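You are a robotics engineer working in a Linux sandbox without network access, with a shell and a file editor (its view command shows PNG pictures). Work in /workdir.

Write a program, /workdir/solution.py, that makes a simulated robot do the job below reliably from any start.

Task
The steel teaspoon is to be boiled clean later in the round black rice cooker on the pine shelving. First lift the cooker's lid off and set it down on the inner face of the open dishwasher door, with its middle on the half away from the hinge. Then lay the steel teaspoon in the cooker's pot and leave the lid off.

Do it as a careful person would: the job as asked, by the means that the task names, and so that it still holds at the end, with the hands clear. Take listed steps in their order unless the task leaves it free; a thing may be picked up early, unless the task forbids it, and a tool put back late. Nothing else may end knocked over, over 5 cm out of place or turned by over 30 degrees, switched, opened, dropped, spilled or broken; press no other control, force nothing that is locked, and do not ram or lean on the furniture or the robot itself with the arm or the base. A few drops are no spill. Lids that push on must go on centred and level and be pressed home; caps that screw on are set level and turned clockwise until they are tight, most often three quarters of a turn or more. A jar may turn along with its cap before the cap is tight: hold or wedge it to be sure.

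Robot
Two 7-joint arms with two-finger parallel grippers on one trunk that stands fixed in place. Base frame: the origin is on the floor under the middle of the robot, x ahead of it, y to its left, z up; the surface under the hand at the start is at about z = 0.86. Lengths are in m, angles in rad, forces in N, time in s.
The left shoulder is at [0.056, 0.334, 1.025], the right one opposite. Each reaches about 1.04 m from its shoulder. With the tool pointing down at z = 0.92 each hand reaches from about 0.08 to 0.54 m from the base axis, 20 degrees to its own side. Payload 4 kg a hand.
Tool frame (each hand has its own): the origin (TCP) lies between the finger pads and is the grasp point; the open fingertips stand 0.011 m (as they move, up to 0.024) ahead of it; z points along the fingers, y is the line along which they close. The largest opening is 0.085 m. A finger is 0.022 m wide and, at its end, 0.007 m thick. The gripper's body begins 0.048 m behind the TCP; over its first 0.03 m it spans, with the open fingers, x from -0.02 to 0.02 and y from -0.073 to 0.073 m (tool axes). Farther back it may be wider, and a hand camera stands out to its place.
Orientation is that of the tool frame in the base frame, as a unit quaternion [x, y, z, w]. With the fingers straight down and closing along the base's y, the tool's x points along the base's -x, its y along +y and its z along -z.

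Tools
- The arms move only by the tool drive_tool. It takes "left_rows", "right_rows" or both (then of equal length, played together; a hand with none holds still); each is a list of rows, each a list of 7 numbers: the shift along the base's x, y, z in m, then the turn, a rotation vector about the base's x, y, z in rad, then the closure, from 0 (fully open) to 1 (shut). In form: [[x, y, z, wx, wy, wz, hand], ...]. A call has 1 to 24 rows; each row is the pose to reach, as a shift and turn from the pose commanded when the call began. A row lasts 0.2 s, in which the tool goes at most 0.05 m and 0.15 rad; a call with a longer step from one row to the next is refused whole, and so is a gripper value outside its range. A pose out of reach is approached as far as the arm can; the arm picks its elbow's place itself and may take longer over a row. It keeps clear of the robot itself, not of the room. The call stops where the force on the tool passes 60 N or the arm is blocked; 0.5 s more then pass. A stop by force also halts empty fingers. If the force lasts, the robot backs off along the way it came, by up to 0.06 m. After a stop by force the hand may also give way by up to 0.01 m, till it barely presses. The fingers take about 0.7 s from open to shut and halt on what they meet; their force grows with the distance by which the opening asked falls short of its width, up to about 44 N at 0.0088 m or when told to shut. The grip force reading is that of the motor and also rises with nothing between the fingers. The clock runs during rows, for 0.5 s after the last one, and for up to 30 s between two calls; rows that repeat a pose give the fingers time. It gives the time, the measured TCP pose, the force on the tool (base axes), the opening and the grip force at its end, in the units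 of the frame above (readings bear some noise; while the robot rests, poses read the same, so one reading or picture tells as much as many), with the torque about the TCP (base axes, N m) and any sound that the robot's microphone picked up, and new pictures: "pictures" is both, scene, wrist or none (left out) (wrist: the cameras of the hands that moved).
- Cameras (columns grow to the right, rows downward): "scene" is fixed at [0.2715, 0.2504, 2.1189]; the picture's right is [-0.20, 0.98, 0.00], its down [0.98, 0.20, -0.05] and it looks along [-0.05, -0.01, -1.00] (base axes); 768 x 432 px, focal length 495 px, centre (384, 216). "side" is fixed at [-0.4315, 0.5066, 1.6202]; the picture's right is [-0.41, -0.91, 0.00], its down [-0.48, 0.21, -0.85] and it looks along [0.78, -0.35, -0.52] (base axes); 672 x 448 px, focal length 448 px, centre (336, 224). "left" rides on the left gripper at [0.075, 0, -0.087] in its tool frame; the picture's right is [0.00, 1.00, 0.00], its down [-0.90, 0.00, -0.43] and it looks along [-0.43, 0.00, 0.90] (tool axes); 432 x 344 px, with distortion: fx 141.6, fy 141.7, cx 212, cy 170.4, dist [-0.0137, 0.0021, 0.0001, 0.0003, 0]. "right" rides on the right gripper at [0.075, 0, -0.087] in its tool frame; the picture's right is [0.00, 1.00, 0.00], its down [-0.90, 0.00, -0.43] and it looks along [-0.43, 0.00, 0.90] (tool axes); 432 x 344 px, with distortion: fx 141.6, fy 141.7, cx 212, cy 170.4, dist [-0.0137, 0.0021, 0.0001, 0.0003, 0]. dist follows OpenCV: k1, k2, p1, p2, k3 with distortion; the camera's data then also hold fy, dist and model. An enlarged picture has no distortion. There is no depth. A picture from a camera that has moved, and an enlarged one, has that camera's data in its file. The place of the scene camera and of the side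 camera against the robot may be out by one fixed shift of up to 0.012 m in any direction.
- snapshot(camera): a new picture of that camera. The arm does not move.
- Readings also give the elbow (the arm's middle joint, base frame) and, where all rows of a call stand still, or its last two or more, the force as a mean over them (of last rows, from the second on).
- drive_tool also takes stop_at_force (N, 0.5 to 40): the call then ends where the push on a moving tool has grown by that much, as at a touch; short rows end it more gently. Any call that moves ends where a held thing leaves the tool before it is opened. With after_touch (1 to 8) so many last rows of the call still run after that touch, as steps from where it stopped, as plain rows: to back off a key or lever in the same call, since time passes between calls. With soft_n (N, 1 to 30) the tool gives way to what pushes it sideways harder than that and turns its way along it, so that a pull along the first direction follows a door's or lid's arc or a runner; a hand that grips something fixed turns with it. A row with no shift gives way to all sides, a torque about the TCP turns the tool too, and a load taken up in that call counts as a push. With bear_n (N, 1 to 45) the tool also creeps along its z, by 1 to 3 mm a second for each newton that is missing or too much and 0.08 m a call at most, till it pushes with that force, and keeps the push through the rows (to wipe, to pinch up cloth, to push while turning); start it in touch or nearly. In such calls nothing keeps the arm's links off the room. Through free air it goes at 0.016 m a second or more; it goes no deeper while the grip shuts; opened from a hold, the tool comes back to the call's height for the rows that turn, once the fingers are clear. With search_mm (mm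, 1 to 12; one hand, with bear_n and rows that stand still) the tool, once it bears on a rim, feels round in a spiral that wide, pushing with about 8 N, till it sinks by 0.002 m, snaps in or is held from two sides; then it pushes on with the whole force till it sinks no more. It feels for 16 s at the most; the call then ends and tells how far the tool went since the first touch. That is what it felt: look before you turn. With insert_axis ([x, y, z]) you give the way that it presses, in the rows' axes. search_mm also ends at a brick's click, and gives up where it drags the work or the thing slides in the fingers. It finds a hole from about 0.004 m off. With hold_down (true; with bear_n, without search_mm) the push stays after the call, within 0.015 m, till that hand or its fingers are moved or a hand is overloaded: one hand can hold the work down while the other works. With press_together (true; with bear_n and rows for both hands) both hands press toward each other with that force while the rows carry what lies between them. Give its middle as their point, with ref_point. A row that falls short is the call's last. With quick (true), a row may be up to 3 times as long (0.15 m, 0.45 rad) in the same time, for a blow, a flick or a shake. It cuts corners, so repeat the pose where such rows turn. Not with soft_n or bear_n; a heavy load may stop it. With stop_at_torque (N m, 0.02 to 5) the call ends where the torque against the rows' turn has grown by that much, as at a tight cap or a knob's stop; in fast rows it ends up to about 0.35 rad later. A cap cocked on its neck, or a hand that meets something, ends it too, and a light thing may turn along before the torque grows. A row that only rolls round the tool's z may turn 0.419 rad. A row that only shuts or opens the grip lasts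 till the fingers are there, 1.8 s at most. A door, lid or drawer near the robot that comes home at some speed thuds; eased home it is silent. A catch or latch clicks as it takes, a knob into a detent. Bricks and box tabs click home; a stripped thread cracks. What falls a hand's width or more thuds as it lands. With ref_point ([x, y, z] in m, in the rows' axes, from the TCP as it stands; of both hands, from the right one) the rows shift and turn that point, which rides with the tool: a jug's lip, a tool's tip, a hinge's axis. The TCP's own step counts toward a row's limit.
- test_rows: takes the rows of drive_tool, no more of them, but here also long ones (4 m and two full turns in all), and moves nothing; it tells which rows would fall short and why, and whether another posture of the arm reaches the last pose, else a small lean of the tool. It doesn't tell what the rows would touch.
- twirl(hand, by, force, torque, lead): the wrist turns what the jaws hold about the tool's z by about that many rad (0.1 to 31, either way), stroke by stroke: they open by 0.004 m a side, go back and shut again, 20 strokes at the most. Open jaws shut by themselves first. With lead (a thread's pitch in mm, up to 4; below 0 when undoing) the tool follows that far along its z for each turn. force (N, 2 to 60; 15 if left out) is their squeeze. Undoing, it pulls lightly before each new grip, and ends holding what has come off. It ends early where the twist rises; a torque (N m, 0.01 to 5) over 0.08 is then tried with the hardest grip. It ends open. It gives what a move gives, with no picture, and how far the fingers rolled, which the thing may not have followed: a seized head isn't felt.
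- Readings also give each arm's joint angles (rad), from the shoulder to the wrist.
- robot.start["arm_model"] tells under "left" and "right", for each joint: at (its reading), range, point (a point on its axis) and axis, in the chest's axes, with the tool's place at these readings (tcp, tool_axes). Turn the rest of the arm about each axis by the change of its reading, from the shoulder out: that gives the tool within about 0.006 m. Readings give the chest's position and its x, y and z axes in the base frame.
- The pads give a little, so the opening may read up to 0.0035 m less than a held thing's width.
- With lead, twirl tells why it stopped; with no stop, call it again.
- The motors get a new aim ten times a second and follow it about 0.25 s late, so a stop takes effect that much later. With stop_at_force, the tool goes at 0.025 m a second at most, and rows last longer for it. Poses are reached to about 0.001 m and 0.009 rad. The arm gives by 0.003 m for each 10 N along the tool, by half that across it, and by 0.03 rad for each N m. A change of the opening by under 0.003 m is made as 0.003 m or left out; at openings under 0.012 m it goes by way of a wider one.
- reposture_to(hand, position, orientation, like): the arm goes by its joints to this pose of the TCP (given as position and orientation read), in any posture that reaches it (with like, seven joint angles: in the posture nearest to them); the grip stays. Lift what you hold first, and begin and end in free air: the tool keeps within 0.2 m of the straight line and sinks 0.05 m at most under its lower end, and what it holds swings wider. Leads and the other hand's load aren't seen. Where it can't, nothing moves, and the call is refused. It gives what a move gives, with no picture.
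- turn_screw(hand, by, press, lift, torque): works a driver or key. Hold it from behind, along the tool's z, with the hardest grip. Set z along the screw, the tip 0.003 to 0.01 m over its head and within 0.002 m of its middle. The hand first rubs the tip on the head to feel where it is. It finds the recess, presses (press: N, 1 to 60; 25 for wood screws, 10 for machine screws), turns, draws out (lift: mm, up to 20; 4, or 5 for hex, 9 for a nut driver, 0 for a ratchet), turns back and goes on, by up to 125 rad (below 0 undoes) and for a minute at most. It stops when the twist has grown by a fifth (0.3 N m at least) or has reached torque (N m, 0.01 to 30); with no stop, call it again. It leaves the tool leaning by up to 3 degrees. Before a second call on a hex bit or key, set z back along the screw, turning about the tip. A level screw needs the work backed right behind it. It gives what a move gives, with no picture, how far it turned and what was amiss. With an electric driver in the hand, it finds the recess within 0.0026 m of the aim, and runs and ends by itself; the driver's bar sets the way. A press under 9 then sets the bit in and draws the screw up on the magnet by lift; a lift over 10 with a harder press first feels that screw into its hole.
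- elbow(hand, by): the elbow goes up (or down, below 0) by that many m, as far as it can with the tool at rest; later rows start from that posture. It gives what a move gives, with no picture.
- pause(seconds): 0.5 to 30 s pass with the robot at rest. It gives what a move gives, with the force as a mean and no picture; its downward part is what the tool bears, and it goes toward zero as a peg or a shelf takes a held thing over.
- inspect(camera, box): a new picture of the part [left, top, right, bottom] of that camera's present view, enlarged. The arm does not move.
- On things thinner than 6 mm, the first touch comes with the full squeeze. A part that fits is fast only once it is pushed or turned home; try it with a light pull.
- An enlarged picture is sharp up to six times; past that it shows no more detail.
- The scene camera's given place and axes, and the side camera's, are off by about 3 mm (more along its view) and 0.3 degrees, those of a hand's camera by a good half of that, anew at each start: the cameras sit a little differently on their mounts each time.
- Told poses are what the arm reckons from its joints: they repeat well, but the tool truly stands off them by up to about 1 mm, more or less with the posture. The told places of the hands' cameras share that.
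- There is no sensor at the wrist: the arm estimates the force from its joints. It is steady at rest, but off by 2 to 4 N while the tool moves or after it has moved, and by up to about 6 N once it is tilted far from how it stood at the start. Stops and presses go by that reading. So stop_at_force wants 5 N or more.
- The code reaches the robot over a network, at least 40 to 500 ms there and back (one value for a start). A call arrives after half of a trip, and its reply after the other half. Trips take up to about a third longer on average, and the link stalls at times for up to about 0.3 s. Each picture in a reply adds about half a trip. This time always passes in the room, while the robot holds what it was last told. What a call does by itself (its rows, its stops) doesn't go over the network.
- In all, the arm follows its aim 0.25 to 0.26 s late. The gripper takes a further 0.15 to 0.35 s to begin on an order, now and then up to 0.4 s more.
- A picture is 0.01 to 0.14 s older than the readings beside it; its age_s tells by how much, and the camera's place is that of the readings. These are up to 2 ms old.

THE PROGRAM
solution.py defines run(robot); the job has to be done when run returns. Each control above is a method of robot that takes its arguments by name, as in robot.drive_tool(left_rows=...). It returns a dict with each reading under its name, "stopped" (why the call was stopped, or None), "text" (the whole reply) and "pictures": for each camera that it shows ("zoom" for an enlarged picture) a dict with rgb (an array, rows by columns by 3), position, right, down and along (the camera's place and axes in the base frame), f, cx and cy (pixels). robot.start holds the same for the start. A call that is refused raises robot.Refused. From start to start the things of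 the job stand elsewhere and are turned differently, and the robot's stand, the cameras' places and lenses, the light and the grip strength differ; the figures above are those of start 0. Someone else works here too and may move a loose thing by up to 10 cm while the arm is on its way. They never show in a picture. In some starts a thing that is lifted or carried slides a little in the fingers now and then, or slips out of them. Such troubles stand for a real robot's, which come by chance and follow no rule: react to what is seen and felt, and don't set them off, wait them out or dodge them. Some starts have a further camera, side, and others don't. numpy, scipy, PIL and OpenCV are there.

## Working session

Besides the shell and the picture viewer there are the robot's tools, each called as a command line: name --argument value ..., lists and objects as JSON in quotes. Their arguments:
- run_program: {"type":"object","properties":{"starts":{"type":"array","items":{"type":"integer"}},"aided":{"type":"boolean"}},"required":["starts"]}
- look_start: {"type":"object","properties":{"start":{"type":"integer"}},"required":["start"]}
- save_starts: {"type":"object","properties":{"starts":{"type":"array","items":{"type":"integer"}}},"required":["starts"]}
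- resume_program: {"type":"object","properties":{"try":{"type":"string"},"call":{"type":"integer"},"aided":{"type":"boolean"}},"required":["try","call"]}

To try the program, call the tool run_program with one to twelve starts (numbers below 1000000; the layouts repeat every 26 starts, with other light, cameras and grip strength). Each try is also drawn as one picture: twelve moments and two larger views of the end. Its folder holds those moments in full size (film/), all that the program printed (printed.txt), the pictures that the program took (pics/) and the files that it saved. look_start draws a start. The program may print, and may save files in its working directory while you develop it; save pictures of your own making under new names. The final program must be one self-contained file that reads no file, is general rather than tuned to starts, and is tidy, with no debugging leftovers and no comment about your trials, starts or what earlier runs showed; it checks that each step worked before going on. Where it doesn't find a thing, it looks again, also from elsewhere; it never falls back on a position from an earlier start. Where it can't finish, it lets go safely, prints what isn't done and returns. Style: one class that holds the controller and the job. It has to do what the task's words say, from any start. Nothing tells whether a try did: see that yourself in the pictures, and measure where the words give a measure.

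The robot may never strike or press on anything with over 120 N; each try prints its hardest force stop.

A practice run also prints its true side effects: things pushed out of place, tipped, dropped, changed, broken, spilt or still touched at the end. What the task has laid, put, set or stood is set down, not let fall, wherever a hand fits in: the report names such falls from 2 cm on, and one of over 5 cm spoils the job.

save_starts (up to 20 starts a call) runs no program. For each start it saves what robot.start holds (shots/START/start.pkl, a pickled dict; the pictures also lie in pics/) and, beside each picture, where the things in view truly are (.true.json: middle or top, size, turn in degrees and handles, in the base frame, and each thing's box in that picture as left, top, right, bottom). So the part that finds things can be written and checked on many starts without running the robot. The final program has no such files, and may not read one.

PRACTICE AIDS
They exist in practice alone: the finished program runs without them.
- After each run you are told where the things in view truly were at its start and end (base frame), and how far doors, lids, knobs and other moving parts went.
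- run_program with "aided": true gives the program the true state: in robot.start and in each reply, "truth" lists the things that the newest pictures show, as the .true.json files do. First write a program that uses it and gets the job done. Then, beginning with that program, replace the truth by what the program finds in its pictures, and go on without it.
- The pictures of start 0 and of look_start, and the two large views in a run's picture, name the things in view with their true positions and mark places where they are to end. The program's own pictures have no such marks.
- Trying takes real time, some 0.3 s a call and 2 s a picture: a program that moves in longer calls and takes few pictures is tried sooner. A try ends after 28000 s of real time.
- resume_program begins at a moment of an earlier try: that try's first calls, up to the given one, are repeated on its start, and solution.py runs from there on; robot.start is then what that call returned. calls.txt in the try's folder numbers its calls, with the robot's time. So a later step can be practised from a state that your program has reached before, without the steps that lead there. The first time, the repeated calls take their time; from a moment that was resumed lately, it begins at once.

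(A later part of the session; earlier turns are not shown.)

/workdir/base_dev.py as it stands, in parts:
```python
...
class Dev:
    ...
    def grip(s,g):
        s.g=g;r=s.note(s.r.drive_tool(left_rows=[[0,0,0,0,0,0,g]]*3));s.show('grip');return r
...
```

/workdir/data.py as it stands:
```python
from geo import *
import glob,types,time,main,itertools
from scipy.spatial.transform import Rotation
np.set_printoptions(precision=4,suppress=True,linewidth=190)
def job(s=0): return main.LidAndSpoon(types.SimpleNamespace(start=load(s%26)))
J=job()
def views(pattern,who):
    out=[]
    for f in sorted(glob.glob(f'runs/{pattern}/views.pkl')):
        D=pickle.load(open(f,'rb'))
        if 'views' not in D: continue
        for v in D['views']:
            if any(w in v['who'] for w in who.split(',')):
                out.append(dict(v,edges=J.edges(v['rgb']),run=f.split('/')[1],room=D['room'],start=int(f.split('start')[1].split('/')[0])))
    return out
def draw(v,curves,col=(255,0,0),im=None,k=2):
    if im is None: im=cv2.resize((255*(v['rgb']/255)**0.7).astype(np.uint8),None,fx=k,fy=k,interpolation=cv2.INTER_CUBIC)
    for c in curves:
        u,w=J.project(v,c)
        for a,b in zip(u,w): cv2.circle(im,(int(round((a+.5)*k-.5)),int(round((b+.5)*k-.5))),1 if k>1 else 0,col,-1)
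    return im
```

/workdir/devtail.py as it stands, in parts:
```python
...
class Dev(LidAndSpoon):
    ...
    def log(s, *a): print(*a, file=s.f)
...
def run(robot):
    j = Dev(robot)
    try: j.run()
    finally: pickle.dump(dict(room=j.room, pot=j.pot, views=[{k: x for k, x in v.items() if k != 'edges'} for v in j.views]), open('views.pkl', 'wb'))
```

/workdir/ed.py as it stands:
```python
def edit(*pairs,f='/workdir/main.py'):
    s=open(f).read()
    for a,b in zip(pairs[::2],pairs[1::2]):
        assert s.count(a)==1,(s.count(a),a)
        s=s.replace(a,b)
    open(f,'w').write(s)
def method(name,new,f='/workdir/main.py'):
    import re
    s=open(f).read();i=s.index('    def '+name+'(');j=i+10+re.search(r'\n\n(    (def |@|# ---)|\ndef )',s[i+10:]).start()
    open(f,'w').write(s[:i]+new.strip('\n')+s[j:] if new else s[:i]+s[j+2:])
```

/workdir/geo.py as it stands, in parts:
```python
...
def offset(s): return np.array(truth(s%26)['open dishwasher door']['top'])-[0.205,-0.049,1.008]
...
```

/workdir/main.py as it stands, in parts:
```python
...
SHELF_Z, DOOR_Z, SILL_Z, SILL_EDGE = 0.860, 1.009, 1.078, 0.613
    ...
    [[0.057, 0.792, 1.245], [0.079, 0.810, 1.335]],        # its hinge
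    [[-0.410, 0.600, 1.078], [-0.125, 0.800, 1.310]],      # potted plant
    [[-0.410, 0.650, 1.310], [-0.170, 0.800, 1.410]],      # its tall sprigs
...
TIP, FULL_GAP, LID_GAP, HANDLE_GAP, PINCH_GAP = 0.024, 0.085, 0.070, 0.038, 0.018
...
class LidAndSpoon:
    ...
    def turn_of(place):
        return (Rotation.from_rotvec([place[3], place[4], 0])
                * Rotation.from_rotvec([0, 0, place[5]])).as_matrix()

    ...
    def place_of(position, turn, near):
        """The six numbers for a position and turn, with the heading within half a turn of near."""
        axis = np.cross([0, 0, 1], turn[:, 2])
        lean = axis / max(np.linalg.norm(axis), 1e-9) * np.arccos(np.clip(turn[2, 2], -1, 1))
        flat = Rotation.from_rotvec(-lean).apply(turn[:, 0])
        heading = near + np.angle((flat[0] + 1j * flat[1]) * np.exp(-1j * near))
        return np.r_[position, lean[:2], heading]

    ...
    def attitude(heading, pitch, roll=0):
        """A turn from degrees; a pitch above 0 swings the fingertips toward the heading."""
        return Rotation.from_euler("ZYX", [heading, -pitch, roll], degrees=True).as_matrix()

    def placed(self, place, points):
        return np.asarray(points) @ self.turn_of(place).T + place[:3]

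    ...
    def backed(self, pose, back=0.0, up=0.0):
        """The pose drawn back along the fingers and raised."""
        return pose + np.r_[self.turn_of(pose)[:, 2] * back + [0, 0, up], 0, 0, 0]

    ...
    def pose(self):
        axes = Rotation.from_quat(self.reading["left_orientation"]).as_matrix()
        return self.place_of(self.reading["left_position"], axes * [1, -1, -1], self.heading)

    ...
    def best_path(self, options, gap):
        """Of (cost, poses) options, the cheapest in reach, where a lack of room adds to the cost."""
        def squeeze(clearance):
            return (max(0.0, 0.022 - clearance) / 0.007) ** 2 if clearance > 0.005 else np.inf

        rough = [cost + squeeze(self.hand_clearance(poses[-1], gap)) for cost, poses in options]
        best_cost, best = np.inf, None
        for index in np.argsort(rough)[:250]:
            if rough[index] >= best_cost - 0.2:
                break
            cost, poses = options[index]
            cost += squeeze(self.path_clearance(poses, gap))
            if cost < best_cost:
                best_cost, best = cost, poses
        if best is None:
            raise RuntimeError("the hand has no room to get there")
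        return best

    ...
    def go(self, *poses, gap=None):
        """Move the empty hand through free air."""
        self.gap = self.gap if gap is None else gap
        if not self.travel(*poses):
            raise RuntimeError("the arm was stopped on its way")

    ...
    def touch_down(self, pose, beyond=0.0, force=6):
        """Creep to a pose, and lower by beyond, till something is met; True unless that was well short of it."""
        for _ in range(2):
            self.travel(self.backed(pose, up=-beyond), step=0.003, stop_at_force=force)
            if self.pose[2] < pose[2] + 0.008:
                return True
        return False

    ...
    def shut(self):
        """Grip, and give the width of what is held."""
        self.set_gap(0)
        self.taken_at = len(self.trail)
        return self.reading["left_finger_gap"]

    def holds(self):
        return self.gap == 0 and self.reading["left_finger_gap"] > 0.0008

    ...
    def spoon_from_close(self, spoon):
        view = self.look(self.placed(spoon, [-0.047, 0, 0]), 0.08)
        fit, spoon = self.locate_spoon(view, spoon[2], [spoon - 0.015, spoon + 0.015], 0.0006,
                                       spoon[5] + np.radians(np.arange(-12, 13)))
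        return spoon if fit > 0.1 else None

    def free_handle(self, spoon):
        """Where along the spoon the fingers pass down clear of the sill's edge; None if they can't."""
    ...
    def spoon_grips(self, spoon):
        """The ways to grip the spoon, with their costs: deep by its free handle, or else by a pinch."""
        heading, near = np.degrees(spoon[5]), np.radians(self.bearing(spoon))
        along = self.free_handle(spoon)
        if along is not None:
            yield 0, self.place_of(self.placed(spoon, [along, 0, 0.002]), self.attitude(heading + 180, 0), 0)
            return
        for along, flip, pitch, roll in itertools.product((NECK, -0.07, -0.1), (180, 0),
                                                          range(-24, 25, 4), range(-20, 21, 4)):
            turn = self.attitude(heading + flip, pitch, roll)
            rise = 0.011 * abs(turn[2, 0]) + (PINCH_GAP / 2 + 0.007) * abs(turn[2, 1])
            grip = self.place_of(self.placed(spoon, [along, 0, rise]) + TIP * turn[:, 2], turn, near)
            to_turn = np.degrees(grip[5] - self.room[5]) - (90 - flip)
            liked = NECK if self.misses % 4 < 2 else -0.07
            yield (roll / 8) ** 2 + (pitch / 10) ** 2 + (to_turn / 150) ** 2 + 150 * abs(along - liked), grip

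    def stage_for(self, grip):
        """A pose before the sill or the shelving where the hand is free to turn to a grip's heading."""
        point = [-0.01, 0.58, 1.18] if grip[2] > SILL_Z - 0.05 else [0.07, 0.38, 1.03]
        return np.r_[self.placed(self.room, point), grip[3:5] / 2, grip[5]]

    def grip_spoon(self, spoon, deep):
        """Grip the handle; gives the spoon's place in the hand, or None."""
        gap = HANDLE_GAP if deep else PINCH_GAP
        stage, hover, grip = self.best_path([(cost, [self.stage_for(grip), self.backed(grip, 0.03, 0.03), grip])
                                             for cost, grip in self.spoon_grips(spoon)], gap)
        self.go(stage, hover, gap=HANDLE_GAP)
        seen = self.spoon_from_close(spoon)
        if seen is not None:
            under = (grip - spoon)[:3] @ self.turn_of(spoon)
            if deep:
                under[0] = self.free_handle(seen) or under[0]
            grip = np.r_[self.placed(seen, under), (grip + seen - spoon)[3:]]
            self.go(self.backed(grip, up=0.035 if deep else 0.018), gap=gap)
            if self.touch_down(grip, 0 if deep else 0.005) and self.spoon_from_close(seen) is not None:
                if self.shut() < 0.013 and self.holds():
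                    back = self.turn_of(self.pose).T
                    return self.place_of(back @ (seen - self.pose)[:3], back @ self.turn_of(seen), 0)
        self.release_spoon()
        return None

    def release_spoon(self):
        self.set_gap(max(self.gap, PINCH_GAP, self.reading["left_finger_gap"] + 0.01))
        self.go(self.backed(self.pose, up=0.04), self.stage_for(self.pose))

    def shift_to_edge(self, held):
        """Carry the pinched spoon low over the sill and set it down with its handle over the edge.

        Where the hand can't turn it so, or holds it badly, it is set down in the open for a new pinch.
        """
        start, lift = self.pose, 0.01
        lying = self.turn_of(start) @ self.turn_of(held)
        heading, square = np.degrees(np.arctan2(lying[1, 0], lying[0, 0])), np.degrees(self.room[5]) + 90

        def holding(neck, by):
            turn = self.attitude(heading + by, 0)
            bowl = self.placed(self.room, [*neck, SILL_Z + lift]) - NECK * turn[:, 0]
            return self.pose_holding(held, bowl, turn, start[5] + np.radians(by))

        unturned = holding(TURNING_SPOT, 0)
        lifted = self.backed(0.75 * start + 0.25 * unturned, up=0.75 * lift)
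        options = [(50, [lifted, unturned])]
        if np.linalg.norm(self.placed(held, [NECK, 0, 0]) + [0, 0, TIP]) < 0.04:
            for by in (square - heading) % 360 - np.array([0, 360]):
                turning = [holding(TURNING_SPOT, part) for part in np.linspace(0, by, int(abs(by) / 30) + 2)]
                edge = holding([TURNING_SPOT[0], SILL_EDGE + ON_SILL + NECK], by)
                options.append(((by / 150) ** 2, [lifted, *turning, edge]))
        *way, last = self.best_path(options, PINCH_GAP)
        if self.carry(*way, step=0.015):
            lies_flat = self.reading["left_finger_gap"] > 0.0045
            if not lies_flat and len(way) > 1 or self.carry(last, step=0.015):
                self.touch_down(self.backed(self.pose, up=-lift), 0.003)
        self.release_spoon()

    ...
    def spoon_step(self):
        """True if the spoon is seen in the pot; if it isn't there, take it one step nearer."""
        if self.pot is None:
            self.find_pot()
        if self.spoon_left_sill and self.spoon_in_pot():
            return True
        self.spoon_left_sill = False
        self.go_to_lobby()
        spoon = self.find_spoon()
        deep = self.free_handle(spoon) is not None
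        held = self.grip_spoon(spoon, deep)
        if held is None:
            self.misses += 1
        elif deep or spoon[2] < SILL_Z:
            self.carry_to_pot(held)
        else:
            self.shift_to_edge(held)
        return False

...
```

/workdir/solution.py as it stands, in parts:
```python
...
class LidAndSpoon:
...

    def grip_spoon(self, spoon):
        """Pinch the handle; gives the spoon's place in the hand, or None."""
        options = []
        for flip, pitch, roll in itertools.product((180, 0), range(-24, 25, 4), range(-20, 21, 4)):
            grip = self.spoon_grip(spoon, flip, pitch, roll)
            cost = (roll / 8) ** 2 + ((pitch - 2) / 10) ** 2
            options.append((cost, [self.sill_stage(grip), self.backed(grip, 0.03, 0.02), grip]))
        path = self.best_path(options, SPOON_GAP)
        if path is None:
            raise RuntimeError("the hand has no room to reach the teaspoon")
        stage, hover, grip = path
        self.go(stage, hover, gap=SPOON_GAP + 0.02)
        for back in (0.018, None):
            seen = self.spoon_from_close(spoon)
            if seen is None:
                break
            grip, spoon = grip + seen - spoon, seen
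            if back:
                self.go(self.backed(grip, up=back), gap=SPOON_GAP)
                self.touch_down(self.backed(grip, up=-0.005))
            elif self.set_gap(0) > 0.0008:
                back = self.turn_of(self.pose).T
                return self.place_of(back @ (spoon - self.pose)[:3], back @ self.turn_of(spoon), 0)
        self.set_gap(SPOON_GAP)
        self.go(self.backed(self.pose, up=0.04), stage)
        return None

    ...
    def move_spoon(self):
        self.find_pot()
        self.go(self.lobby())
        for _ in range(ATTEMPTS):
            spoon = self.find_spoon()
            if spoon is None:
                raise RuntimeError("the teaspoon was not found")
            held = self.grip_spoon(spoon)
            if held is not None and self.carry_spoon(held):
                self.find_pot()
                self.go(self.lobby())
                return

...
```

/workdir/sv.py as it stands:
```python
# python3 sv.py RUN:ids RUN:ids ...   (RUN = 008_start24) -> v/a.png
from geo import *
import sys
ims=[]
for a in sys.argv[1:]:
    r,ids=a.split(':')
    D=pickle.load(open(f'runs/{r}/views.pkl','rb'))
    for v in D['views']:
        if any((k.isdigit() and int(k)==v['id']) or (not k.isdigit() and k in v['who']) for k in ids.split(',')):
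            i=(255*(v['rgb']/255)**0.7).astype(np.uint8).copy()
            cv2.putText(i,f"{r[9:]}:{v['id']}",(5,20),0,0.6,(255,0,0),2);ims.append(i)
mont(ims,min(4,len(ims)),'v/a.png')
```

```bash
cd /workdir && python3 - <<'E'
from ed import *
edit('''        options = [(50, [lifted, unturned])]
''','''        options = [(20 / part, [lifted, lifted + part * (unturned - lifted)]) for part in (1, 0.7, 0.4, 0.1)]
''','[-0.125, 0.800, 1.310]','[-0.140, 0.800, 1.310]',
'''self.attitude(heading + 180, 0), 0)
            return
''','''self.attitude(heading + 180, 0), 0)
''','            yield 0, self.place_of','            yield -20, self.place_of','range(-24, 25, 4), range(-20, 21, 4)','range(-28, 29, 4), range(-32, 33, 4)',
'''        deep = self.free_handle(spoon) is not None
        held = self.grip_spoon(spoon, deep)
''','''        held = self.grip_spoon(spoon)
''','''        elif deep or spoon[2] < SILL_Z:
''','''        elif self.pose[2] < SILL_Z + TIP / 2:
''','''    def grip_spoon(self, spoon, deep):''','''    def grip_spoon(self, spoon):''','''        gap = HANDLE_GAP if deep else PINCH_GAP
''','','''in self.spoon_grips(spoon)], gap)
''','''in self.spoon_grips(spoon)], PINCH_GAP)
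        deep = grip[2] < spoon[2] + TIP / 2
''','up=0.035 if deep else 0.018), gap=gap)','up=0.038 if deep else 0.018), gap=HANDLE_GAP if deep else PINCH_GAP)')
E
python3 t2.py sweep 120 | grep 'FAIL\|LOOP' | sed 's/grip //g; s/shift_to_edge/shift/g; s/a=-80 tilt=0 h=-90/DEEP/; s/  */ /g; s/lay \[[^]]*\]//; s/the hand has//'
python3 - <<'E'
from geo import *
import glob,re
for f in sorted(glob.glob('runs/0[01][089]*/log.txt')):
    n=int(f.split('start')[1].split('/')[0]);o=offset(n)+[0.281,-0.049,0];L=[]
    for a in open(f):
        if 'set_gap<grip_spoon' in a and float(a.split(' gap ')[1].split()[0])<0.012: break
        m=re.search(r'TRUE teaspoon (\[[^]]*\]) (\S+)',a)
        if m: L.append(np.r_[(eval(m[1])-o)[:2],float(m[2])])
    if L and np.abs(L[0]-L[-1])[:2].max()>0.01: print(n,L[0].round(3).tolist(),L[-1].round(3).tolist())
E
cat main.py devtail.py > solution.py
```

```text
23 [ 0.082 0.705 -81.343] a=-40 tilt=21 h=-80 FAIL short shift 0.005 shift 0.008 shift 0.4
11 [-0.112 0.657 62.888] a=-40 tilt=25 h=60 FAIL  no room to get there 0.012 grip_spoon 1.0 0.3
9 [ -0.111 0.641 -104.401] a=-40 tilt=27 h=73 FAIL  no room to get there 0.008 grip_spoon 1.0 0.3
16 [ 0.06 0.628 -120.602] a=-40 tilt=4 h=-121 FAIL  no room to get there 0.033 grip_spoon 1.0 0.4
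1 [-0.024, 0.726, -118.0] [0.045, 0.685, -135.0]
21 [0.054, 0.751, 146.0] [-0.031, 0.719, 141.0]
23 [0.065, 0.741, 111.0] [-0.032, 0.722, 74.0]
3 [0.025, 0.67, 45.0] [0.011, 0.729, 50.0]
10 [0.025, 0.739, -51.0] [-0.051, 0.736, -50.0]
8 [0.012, 0.71, -120.0] [-0.051, 0.707, -117.0]
9 [-0.023, 0.73, 45.0] [0.02, 0.76, 45.0]
```

run_program --starts '[6,9]' --aided true

```text
start 6: the program ran to its end; ended at 447 s after 251 calls; force stops 0; side effects: none; picture: runs/011_start6/film.png
truly, at the start (base frame, m): rice cooker lid middle [0.628, 0.381, 1.01], turned -118.0 degrees; open dishwasher door top [0.205, -0.049, 1.008], turned 0.0 degrees; teaspoon middle [0.245, 0.706, 1.085], turned 112.0 degrees; towel roll middle [0.566, -0.27, 1.051]; vinegar mister button middle [0.653, -0.38, 0.981], slid to -0.0 (shut 0.0, open 0.004); vinegar mister cap middle [0.653, -0.38, 0.978], turned -70.0 degrees; wooden scrubbing brush middle [0.49, -0.52, 0.907], turned 0.0 degrees; sugar jar middle [0.517, 0.312, 1.511], turned -90.0 degrees; dishwasher door middle [0.281, -0.05, 0.987], turned to 89.0 degrees (shut 0.0, open 89.0); sump cover middle [0.535, -0.077, 0.987], turned 0.0 degrees; rice jar middle [0.506, 0.442, 1.509], turned -90.0 degrees; water mister cap middle [0.684, -0.429, 0.978], turned -70.0 degrees; vinegar mister middle [0.653, -0.38, 0.915], turned -70.0 degrees; potted plant middle [0.024, 0.609, 1.185], turned 0.0 degrees; rice jar clip middle [0.45, 0.442, 1.582], turned to -0.0 degrees (shut 0.0, open 80.0); sugar jar clip middle [0.452, 0.312, 1.585], turned to -0.0 degrees (shut 0.0, open 80.0)
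truly, at the end (base frame, m): rice cooker lid middle [0.23, -0.046, 1.041], turned 169.0 degrees; open dishwasher door top [0.205, -0.049, 1.008], turned 0.0 degrees; teaspoon middle [0.275, 0.583, 1.081], turned 91.0 degrees; cooker top [0.628, 0.381, 0.915], turned -118.0 degrees; towel roll middle [0.566, -0.27, 1.051]; rice cooker heat dial middle [0.531, 0.432, 0.912], turned to 210.0 degrees (shut 210.0, open 0.0); vinegar mister button middle [0.653, -0.38, 0.981], slid to -0.0 (shut 0.0, open 0.004); vinegar mister cap middle [0.653, -0.38, 0.978], turned -70.0 degrees; wooden scrubbing brush middle [0.49, -0.52, 0.907], turned 0.0 degrees; dishwasher door middle [0.281, -0.049, 0.987], turned to 89.0 degrees (shut 0.0, open 89.0); sump cover middle [0.535, -0.077, 0.987], turned 0.0 degrees; water mister cap middle [0.684, -0.429, 0.978], turned -70.0 degrees; sugar jar middle [0.517, 0.312, 1.511], turned -90.0 degrees; vinegar mister middle [0.653, -0.38, 0.915], turned -70.0 degrees; rice cooker middle [0.628, 0.381, 0.922], turned -118.0 degrees; turmeric jar lid middle [0.501, 0.263, 0.809], turned to -0.0 degrees (shut 0.0, open 150.0)
truly, parts that move: vinegar mister button slides from 0 (shut) to 4 (open) mm: -0 at the start, -0 to -0 on the way, -0 at the end; dishwasher door turns from 0 (shut) to 89 (open) degrees: 89 at the start, 89 to 89 on the way, 89 at the end; rice jar clip turns from 0 (shut) to 80 (open) degrees: -0 at the start, -0 to -0 on the way, -0 at the end; sugar jar clip turns from 0 (shut) to 80 (open) degrees: -0 at the start, -0 to -0 on the way, -0 at the end; tub light button slides from 0 (shut) to 2 (open) mm: -0 at the start, -0 to -0 on the way, -0 at the end; rice cooker heat dial turns from 210 (shut) to 0 (open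) degrees: 210 at the start, 210 to 210 on the way, 210 at the end; turmeric jar lid turns from 0 (shut) to 150 (open) degrees: -0 at the start, -0 to -0 on the way, -0 at the end; herbs jar lid turns from 0 (shut) to 150 (open) degrees: -0 at the start, -0 to -0 on the way, -0 at the end
Not done: the teaspoon is not in the pot, because every attempt at it failed.

start 9: the program ran to its end; ended at 508 s after 247 calls; force stops 0; side effects: none; picture: runs/011_start9/film.png
truly, at the start (base frame, m): rice cooker lid middle [0.563, 0.395, 1.01], turned -16.0 degrees; open dishwasher door top [0.205, -0.049, 1.008], turned 0.0 degrees; teaspoon middle [0.258, 0.681, 1.085], turned 45.0 degrees; towel roll middle [0.566, -0.27, 1.051]; sugar jar middle [0.517, 0.312, 1.511], turned -90.0 degrees; vinegar mister button middle [0.653, -0.38, 0.981], slid to -0.0 (shut 0.0, open 0.004); vinegar mister cap middle [0.653, -0.38, 0.978], turned -70.0 degrees; wooden scrubbing brush middle [0.49, -0.52, 0.907], turned 0.0 degrees; rice jar middle [0.506, 0.442, 1.509], turned -90.0 degrees; dishwasher door middle [0.281, -0.05, 0.987], turned to 89.0 degrees (shut 0.0, open 89.0); sump cover middle [0.535, -0.077, 0.987], turned 0.0 degrees; water mister button middle [0.684, -0.429, 0.981], slid to -0.0 (shut 0.0, open 0.004); water mister cap middle [0.684, -0.429, 0.978], turned -70.0 degrees; vinegar mister middle [0.653, -0.38, 0.915], turned -70.0 degrees; lentils jar middle [0.533, 0.152, 1.526], turned -88.0 degrees; sugar jar clip middle [0.452, 0.312, 1.585], turned to -0.0 degrees (shut 0.0, open 80.0)
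truly, at the end (base frame, m): rice cooker lid middle [0.229, -0.047, 1.041], turned -86.0 degrees; open dishwasher door top [0.205, -0.049, 1.008], turned 0.0 degrees; teaspoon middle [0.276, 0.584, 1.081], turned 91.0 degrees; cooker top [0.563, 0.395, 0.915], turned -16.0 degrees; towel roll middle [0.566, -0.27, 1.051]; rice cooker heat dial middle [0.533, 0.289, 0.912], turned to 210.0 degrees (shut 210.0, open 0.0); vinegar mister button middle [0.653, -0.38, 0.981], slid to -0.0 (shut 0.0, open 0.004); vinegar mister cap middle [0.653, -0.38, 0.978], turned -70.0 degrees; wooden scrubbing brush middle [0.49, -0.52, 0.907], turned 0.0 degrees; rice cooker middle [0.563, 0.395, 0.922], turned -16.0 degrees; dishwasher door middle [0.281, -0.049, 0.987], turned to 89.0 degrees (shut 0.0, open 89.0); sump cover middle [0.535, -0.077, 0.987], turned 0.0 degrees; water mister cap middle [0.684, -0.429, 0.978], turned -70.0 degrees; sugar jar middle [0.517, 0.312, 1.511], turned -90.0 degrees; vinegar mister middle [0.653, -0.38, 0.915], turned -70.0 degrees; lid middle [0.48, -0.172, 0.812], turned 0.0 degrees
truly, parts that move: vinegar mister button slides from 0 (shut) to 4 (open) mm: -0 at the start, -0 to -0 on the way, -0 at the end; dishwasher door turns from 0 (shut) to 89 (open) degrees: 89 at the start, 89 to 89 on the way, 89 at the end; water mister button slides from 0 (shut) to 4 (open) mm: -0 at the start, -0 to -0 on the way, -0 at the end; sugar jar clip turns from 0 (shut) to 80 (open) degrees: -0 at the start, -0 to -0 on the way, -0 at the end; rice cooker heat dial turns from 210 (shut) to 0 (open) degrees: 210 at the start, 210 to 210 on the way, 210 at the end; water tank slides from 0 (shut) to 200 (open) mm: 0 at the start, 0 to 0 on the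 way, 0 at the end
Not done: the teaspoon is not in the pot, because every attempt at it failed.
```

```bash
cd /workdir && cat > lg.sh <<'E'
#!/bin/bash
# lg.sh from-pattern lines run...
p=$1; n=$2; shift; shift
for r in "$@"; do echo == $r; sed -n "/$p/,\$p" runs/$r/log.txt | sed 's/q \[[^]]*\]//; s/array//g; s/  */ /g; s/\[ /[/g; s/ \]/]/g; s/0\.\([0-9]\)/.\1/g; s/, / /g; s/(left hand): //; s/teaspoon/sp/; s/rice cooker/rc/; s/stopped in //' | grep -v '^[0-9]* \(go_to_lobby\|survey\|stand_up\)[a-z_<]* [^a-z]*F[^a-z]*gap[^a-z]*$' | cut -c1-170 | head -$n; done
E
sed -i 's/s\/0\\.\\(\[0-9\]\\)\/.\\1\/g/s\/\\b0\\.\\([0-9]\\)\/.\\1\/g/' lg.sh; ./lg.sh find_spoon 48 011_start6; python3 sv.py 011_start6:7,8,9,10,11,12,13,14
```

```text
== 011_start6
 see 7 find_spoon<spoon_step .37 [.228 .751 1.078] [0. 0. 111.1]
 plan (([.242 .708 1.105]) ([13. 1. -69.]) 'clear' .02 3 .1)
28 grip_spoon<spoon_step 58.6 [.258 .601 1.174] F [1.2 -1.7 -.6] gap .0377 
29 grip_spoon<spoon_step 60.6 [.244 .7 1.163] F [1.5 -.2 .4] gap .0377 
 see 8 spoon_from_close<grip_spoon .3 [.227 .752 1.078] [0. 0. 110.7]
31 grip_spoon<spoon_step 63.5 [.242 .71 1.123] F [.4 .2 .8] gap .0178 
32 touch_down<grip_spoon 66.0 [.241 .71 1.105] F [.7 .0 1.5] gap .0178 row 8 TOUCH
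 see 9 spoon_from_close<grip_spoon .17 [.228 .749 1.078] [0. 0. 112.5]
34 set_gap<shut 68.2 [.241 .71 1.105] F [1.0 .2 1.0] gap .0059 
 TRUE sp [.244 .706 1.085] 110.0 7 [1.076 1.094] HAND [8 0 18] [28 0 14]
 plan (([.273 .587 1.115]) ([12. -4. -90.]) 'clear' .039 4 .0)
35 carry<shift_to_edge 70.7 [.273 .628 1.114] F [1.7 -.3 -.9] gap .0 row 10 the held thing left the tool
 TRUE sp [.274 .628 1.085] 109.0 13 [1.075 1.096] HAND [6 1 29] [24 -5 25]
36 set_gap<carry 71.7 [.273 .628 1.114] F [1.9 -.8 -.9] gap .0 
37 set_gap<release_spoon 73.2 [.273 .628 1.114] F [1.9 -.6 -.6] gap .0181 
 TRUE sp [.276 .629 1.085] 109.0 3 [1.077 1.093] HAND [5 -1 29] [25 -6 25]
38 release_spoon<shift_to_edge 74.8 [.269 .533 1.181] F [.7 .3 .0] gap .0181 
 see 10 find_spoon<spoon_step .45 [.261 .674 1.078] [0. 0. 109.4]
 plan (([.274 .636 1.102]) ([0. 0. -71.]) 'clear' .041 3 .1)
43 grip_spoon<spoon_step 89.2 [.272 .584 1.171] F [.7 -.9 .0] gap .0385 
44 grip_spoon<spoon_step 90.4 [.274 .636 1.162] F [.8 .1 .7] gap .0385 
 see 11 spoon_from_close<grip_spoon .34 [.261 .674 1.078] [0. 0. 109.]
46 grip_spoon<spoon_step 92.6 [.274 .636 1.12] F [1.2 .5 .3] gap .0178 
47 touch_down<grip_spoon 95.0 [.274 .636 1.102] F [1.1 .0 -.1] gap .0178 row 8 TOUCH
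 see 12 spoon_from_close<grip_spoon .19 [.261 .674 1.078] [0. 0. 109.6]
49 set_gap<shut 97.3 [.274 .636 1.102] F [1.1 .3 -.7] gap .0059 
 TRUE sp [.276 .629 1.085] 109.0 4 [1.077 1.093] HAND [7 0 17] [28 0 17]
 plan (([.275 .59  1.112]) ([-0. -0. -90.]) 'clear' .051 4 .0)
50 carry<shift_to_edge 98.9 [.274 .632 1.112] F [.9 -1.0 -1.3] gap .0059 
 TRUE sp [.274 .624 1.095] 90.0 4 [1.087 1.103] HAND [8 0 17] [27 0 17]
51 carry<shift_to_edge 100.2 [.274 .59 1.112] F [.9 .5 -1.6] gap .0059 
 TRUE sp [.274 .582 1.095] 91.0 4 [1.087 1.103] HAND [8 0 17] [27 0 17]
52 touch_down<shift_to_edge 102.1 [.274 .59 1.102] F [1.1 .8 .7] gap .0059 row 5 TOUCH
 TRUE sp [.274 .583 1.085] 91.0 4 [1.077 1.093] HAND [7 0 17] [27 -1 17]
53 set_gap<release_spoon 103.5 [.274 .59 1.102] F [1.0 .8 .1] gap .0181 
 TRUE sp [.274 .581 1.081] 90.0 7 [1.066 1.095] HAND [9 0 21] [29 0 23]
54 release_spoon<shift_to_edge 105.0 [.269 .532 1.18] F [1.0 .7 -1.0] gap .0181 
 see 13 find_spoon<spoon_step .42 [.275 .629 1.078] [0. 0. 90.1]
 plan (([.275 .55  1.08]) ([0. 0. -90.]) 'clear' .019 3 .1)
61 grip_spoon<spoon_step 123.8 [.27 .532 1.181] F [2.1 -.5 1.1] gap .0381 
62 grip_spoon<spoon_step 125.2 [.275 .55 1.14] F [.9 .7 -.5] gap .0381 
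 see 14 spoon_from_close<grip_spoon .23 [.274 .629 1.078] [0. 0. 90.8]
64 grip_spoon<spoon_step 126.6 [.275 .55 1.118] F [1.6 -.9 -.1] gap .0381 
65 touch_down<grip_spoon 129.9 [.276 .549 1.08] F [1.3 -1.1 .3] gap .0381 
 see 15 spoon_from_close<grip_spoon .06 [.275 .613 1.078] [0. 0. 90.6]
67 set_gap<release_spoon 131.8 [.276 .549 1.08] F [1.6 -1.3 .4] gap .0481 
68 release_spoon<grip_spoon 133.4 [.27 .532 1.18] F [2.6 -.4 -.6] gap .0481 
 see 16 find_spoon<spoon_step .35 [.275 .629 1.078] [0. 0. 89.4]
```

View /workdir/v/a.png

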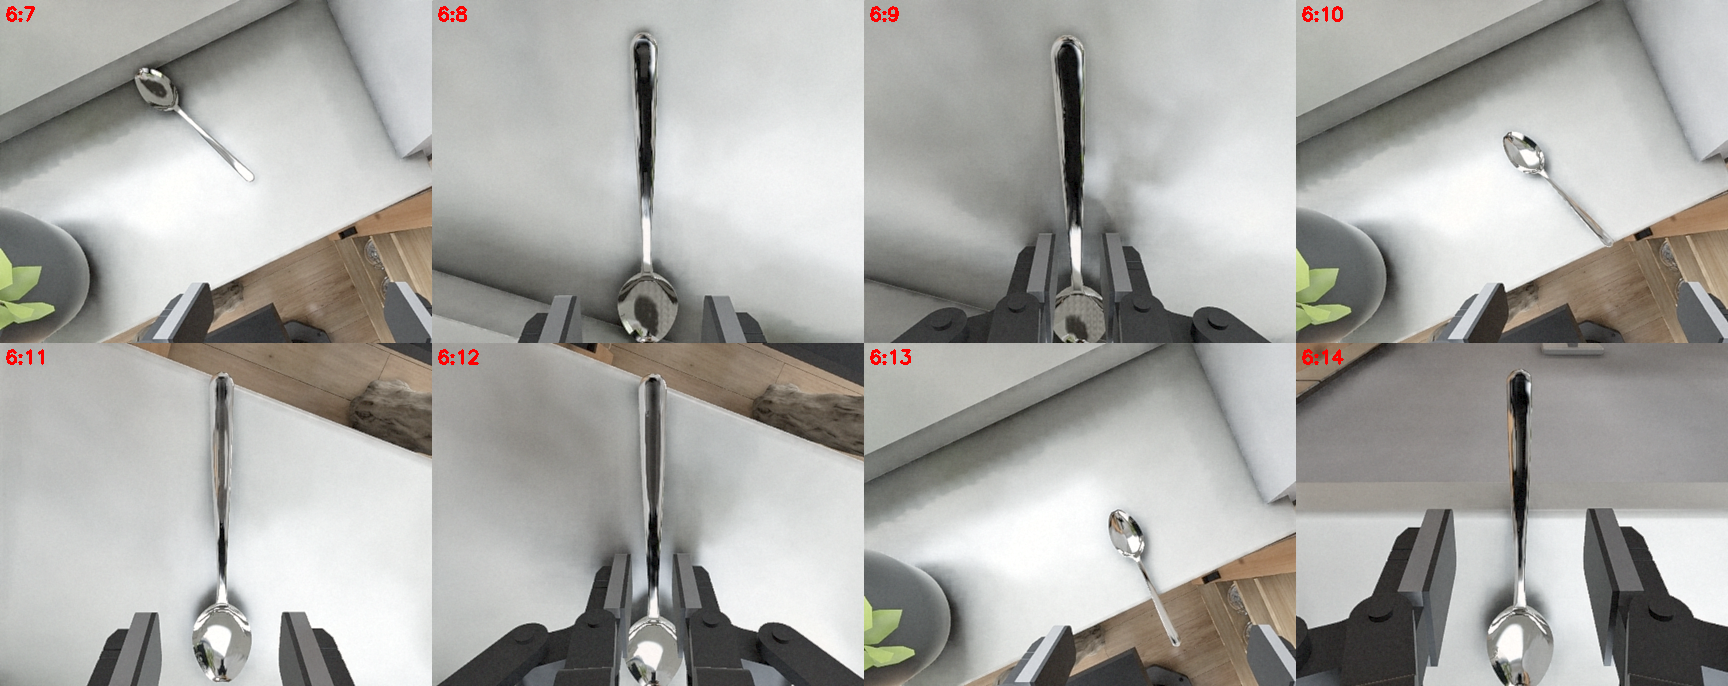

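```bash
cd /workdir && ./lg.sh find_spoon 60 011_start9 | grep 'see\|left the\|TRUE sp' | cut -c1-110; python3 sv.py 011_start6:15 011_start9:14,15,16
```

```text
 see 7 find_spoon<spoon_step .35 [.294 .712 1.078] [0. 0. 44.8]
 see 8 spoon_from_close<grip_spoon .39 [.293 .713 1.078] [0. 0. 44.6]
 TRUE sp [.197 .694 1.085] 43.0 13 [1.075 1.096]
 see 9 spoon_from_close<grip_spoon .06 [.29 .714 1.078] [0. 0. 36.4]
 see 10 find_spoon<spoon_step .23 [.235 .722 1.078] [0. 0. 42.2]
 see 11 spoon_from_close<grip_spoon .25 [.232 .725 1.078] [0. 0. 44.]
 see 12 spoon_from_close<grip_spoon .23 [.23 .724 1.078] [0. 0. 34.6]
 TRUE sp [.201 .689 1.089] 36.0 71 [1.068 1.109] HAND [-7 2 16] [-25 0 17]
 TRUE sp [.22 .672 1.099] 36.0 71 [1.078 1.12] HAND [-7 3 17] [-25 0 18]
 TRUE sp [.276 .623 1.098] 36.0 71 [1.077 1.118] HAND [-7 3 16] [-26 0 18]
 TRUE sp [.275 .624 1.088] 36.0 70 [1.068 1.109] HAND [-7 2 17] [-26 0 17]
 TRUE sp [.276 .624 1.085] 28.0 13 [1.075 1.096] HAND [-6 4 20] [-25 -1 20]
 TRUE sp [.275 .625 1.085] 28.0 13 [1.075 1.096]
 see 13 find_spoon<spoon_step .21 [.316 .648 1.078] [0. 0. 30.9]
 see 14 spoon_from_close<grip_spoon .37 [.317 .646 1.078] [0. 0. 28.9]
 see 15 spoon_from_close<grip_spoon .45 [.317 .647 1.078] [0. 0. 28.7]
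 TRUE sp [.275 .623 1.085] 29.0 3 [1.077 1.093] HAND [-7 0 17] [-26 0 17]
 TRUE sp [.277 .624 1.095] 90.0 3 [1.087 1.103] HAND [-6 0 17] [-26 0 17]
 TRUE sp [.277 .578 1.094] 90.0 5 [1.082 1.107] HAND [-10 -1 18] [-29 0 16]
 TRUE sp [.277 .578 1.085] 90.0 3 [1.077 1.093] HAND [-10 -1 17] [-29 0 17]
 TRUE sp [.276 .577 1.08] 90.0 7 [1.065 1.095] HAND [-11 -1 22] [-31 -1 25]
 see 16 find_spoon<spoon_step .35 [.278 .622 1.078] [0. 0. 88.7]
 see 17 spoon_from_close<grip_spoon .25 [.278 .625 1.078] [0. 0. 89.4]
 see 18 spoon_from_close<grip_spoon .07 [.274 .615 1.078] [0. 0. 92.4]
 see 19 find_spoon<spoon_step .28 [.277 .622 1.078] [0. 0. 89.2]
```

View /workdir/v/a.png

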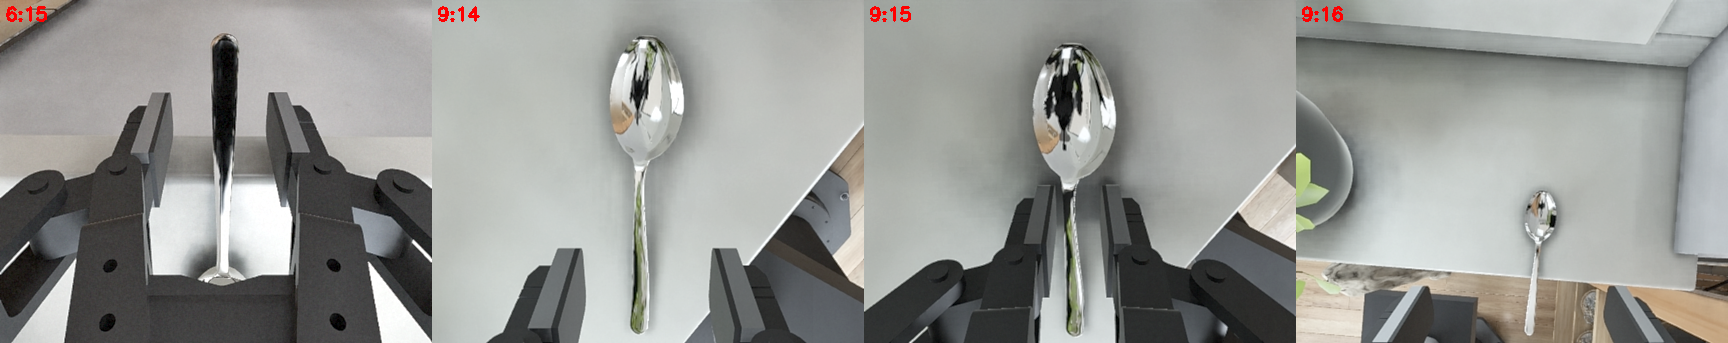

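```bash
cd /workdir && python3 - <<'E'
from ed import *
method('grip_spoon','''
    def grip_spoon(self, spoon):
        """Near the handle with two more looks and grip it; gives the spoon's place in the hand, or None."""
        stage, hover, grip = self.best_path([(cost, [self.stage_for(grip), self.backed(grip, 0.03, 0.03), grip])
                                             for cost, grip in self.spoon_grips(spoon)], PINCH_GAP)
        on_spoon = (grip - spoon)[:3] @ self.turn_of(spoon)
        deep = on_spoon[2] < TIP / 2
        self.go(stage, hover, gap=HANDLE_GAP)
        for gap in (HANDLE_GAP, HANDLE_GAP if deep else PINCH_GAP):
            seen = self.spoon_from_close(spoon)
            if seen is None:
                return None
            if deep:
                on_spoon[0] = self.free_handle(seen) or on_spoon[0]
            grip, spoon = np.r_[self.placed(seen, on_spoon), (grip + seen - spoon)[3:]], seen
            self.go(self.backed(grip, 0.04 if deep else 0.02), gap=gap)
        if not (self.touch_down(grip, 0 if deep else 0.005) and self.shut() < 0.013 and self.holds()):
            return None
        back = self.turn_of(self.pose).T
        return self.place_of(back @ (spoon - self.pose)[:3], back @ self.turn_of(spoon), 0)
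''')
edit('''        if held is None:
            self.misses += 1
''','''        if held is None:
            self.release_spoon()
            self.misses += 1
''','''            grip = self.place_of(self.placed(spoon, [along, 0, rise]) + TIP * turn[:, 2], turn, near)
''','''            handle = self.placed(spoon, [along, 0, 0.008])
            grip = self.place_of(handle + (TIP + (rise - 0.008) / turn[2, 2]) * turn[:, 2], turn, near)
''')
E
cat main.py devtail.py > solution.py
```

```text
(no output)
```

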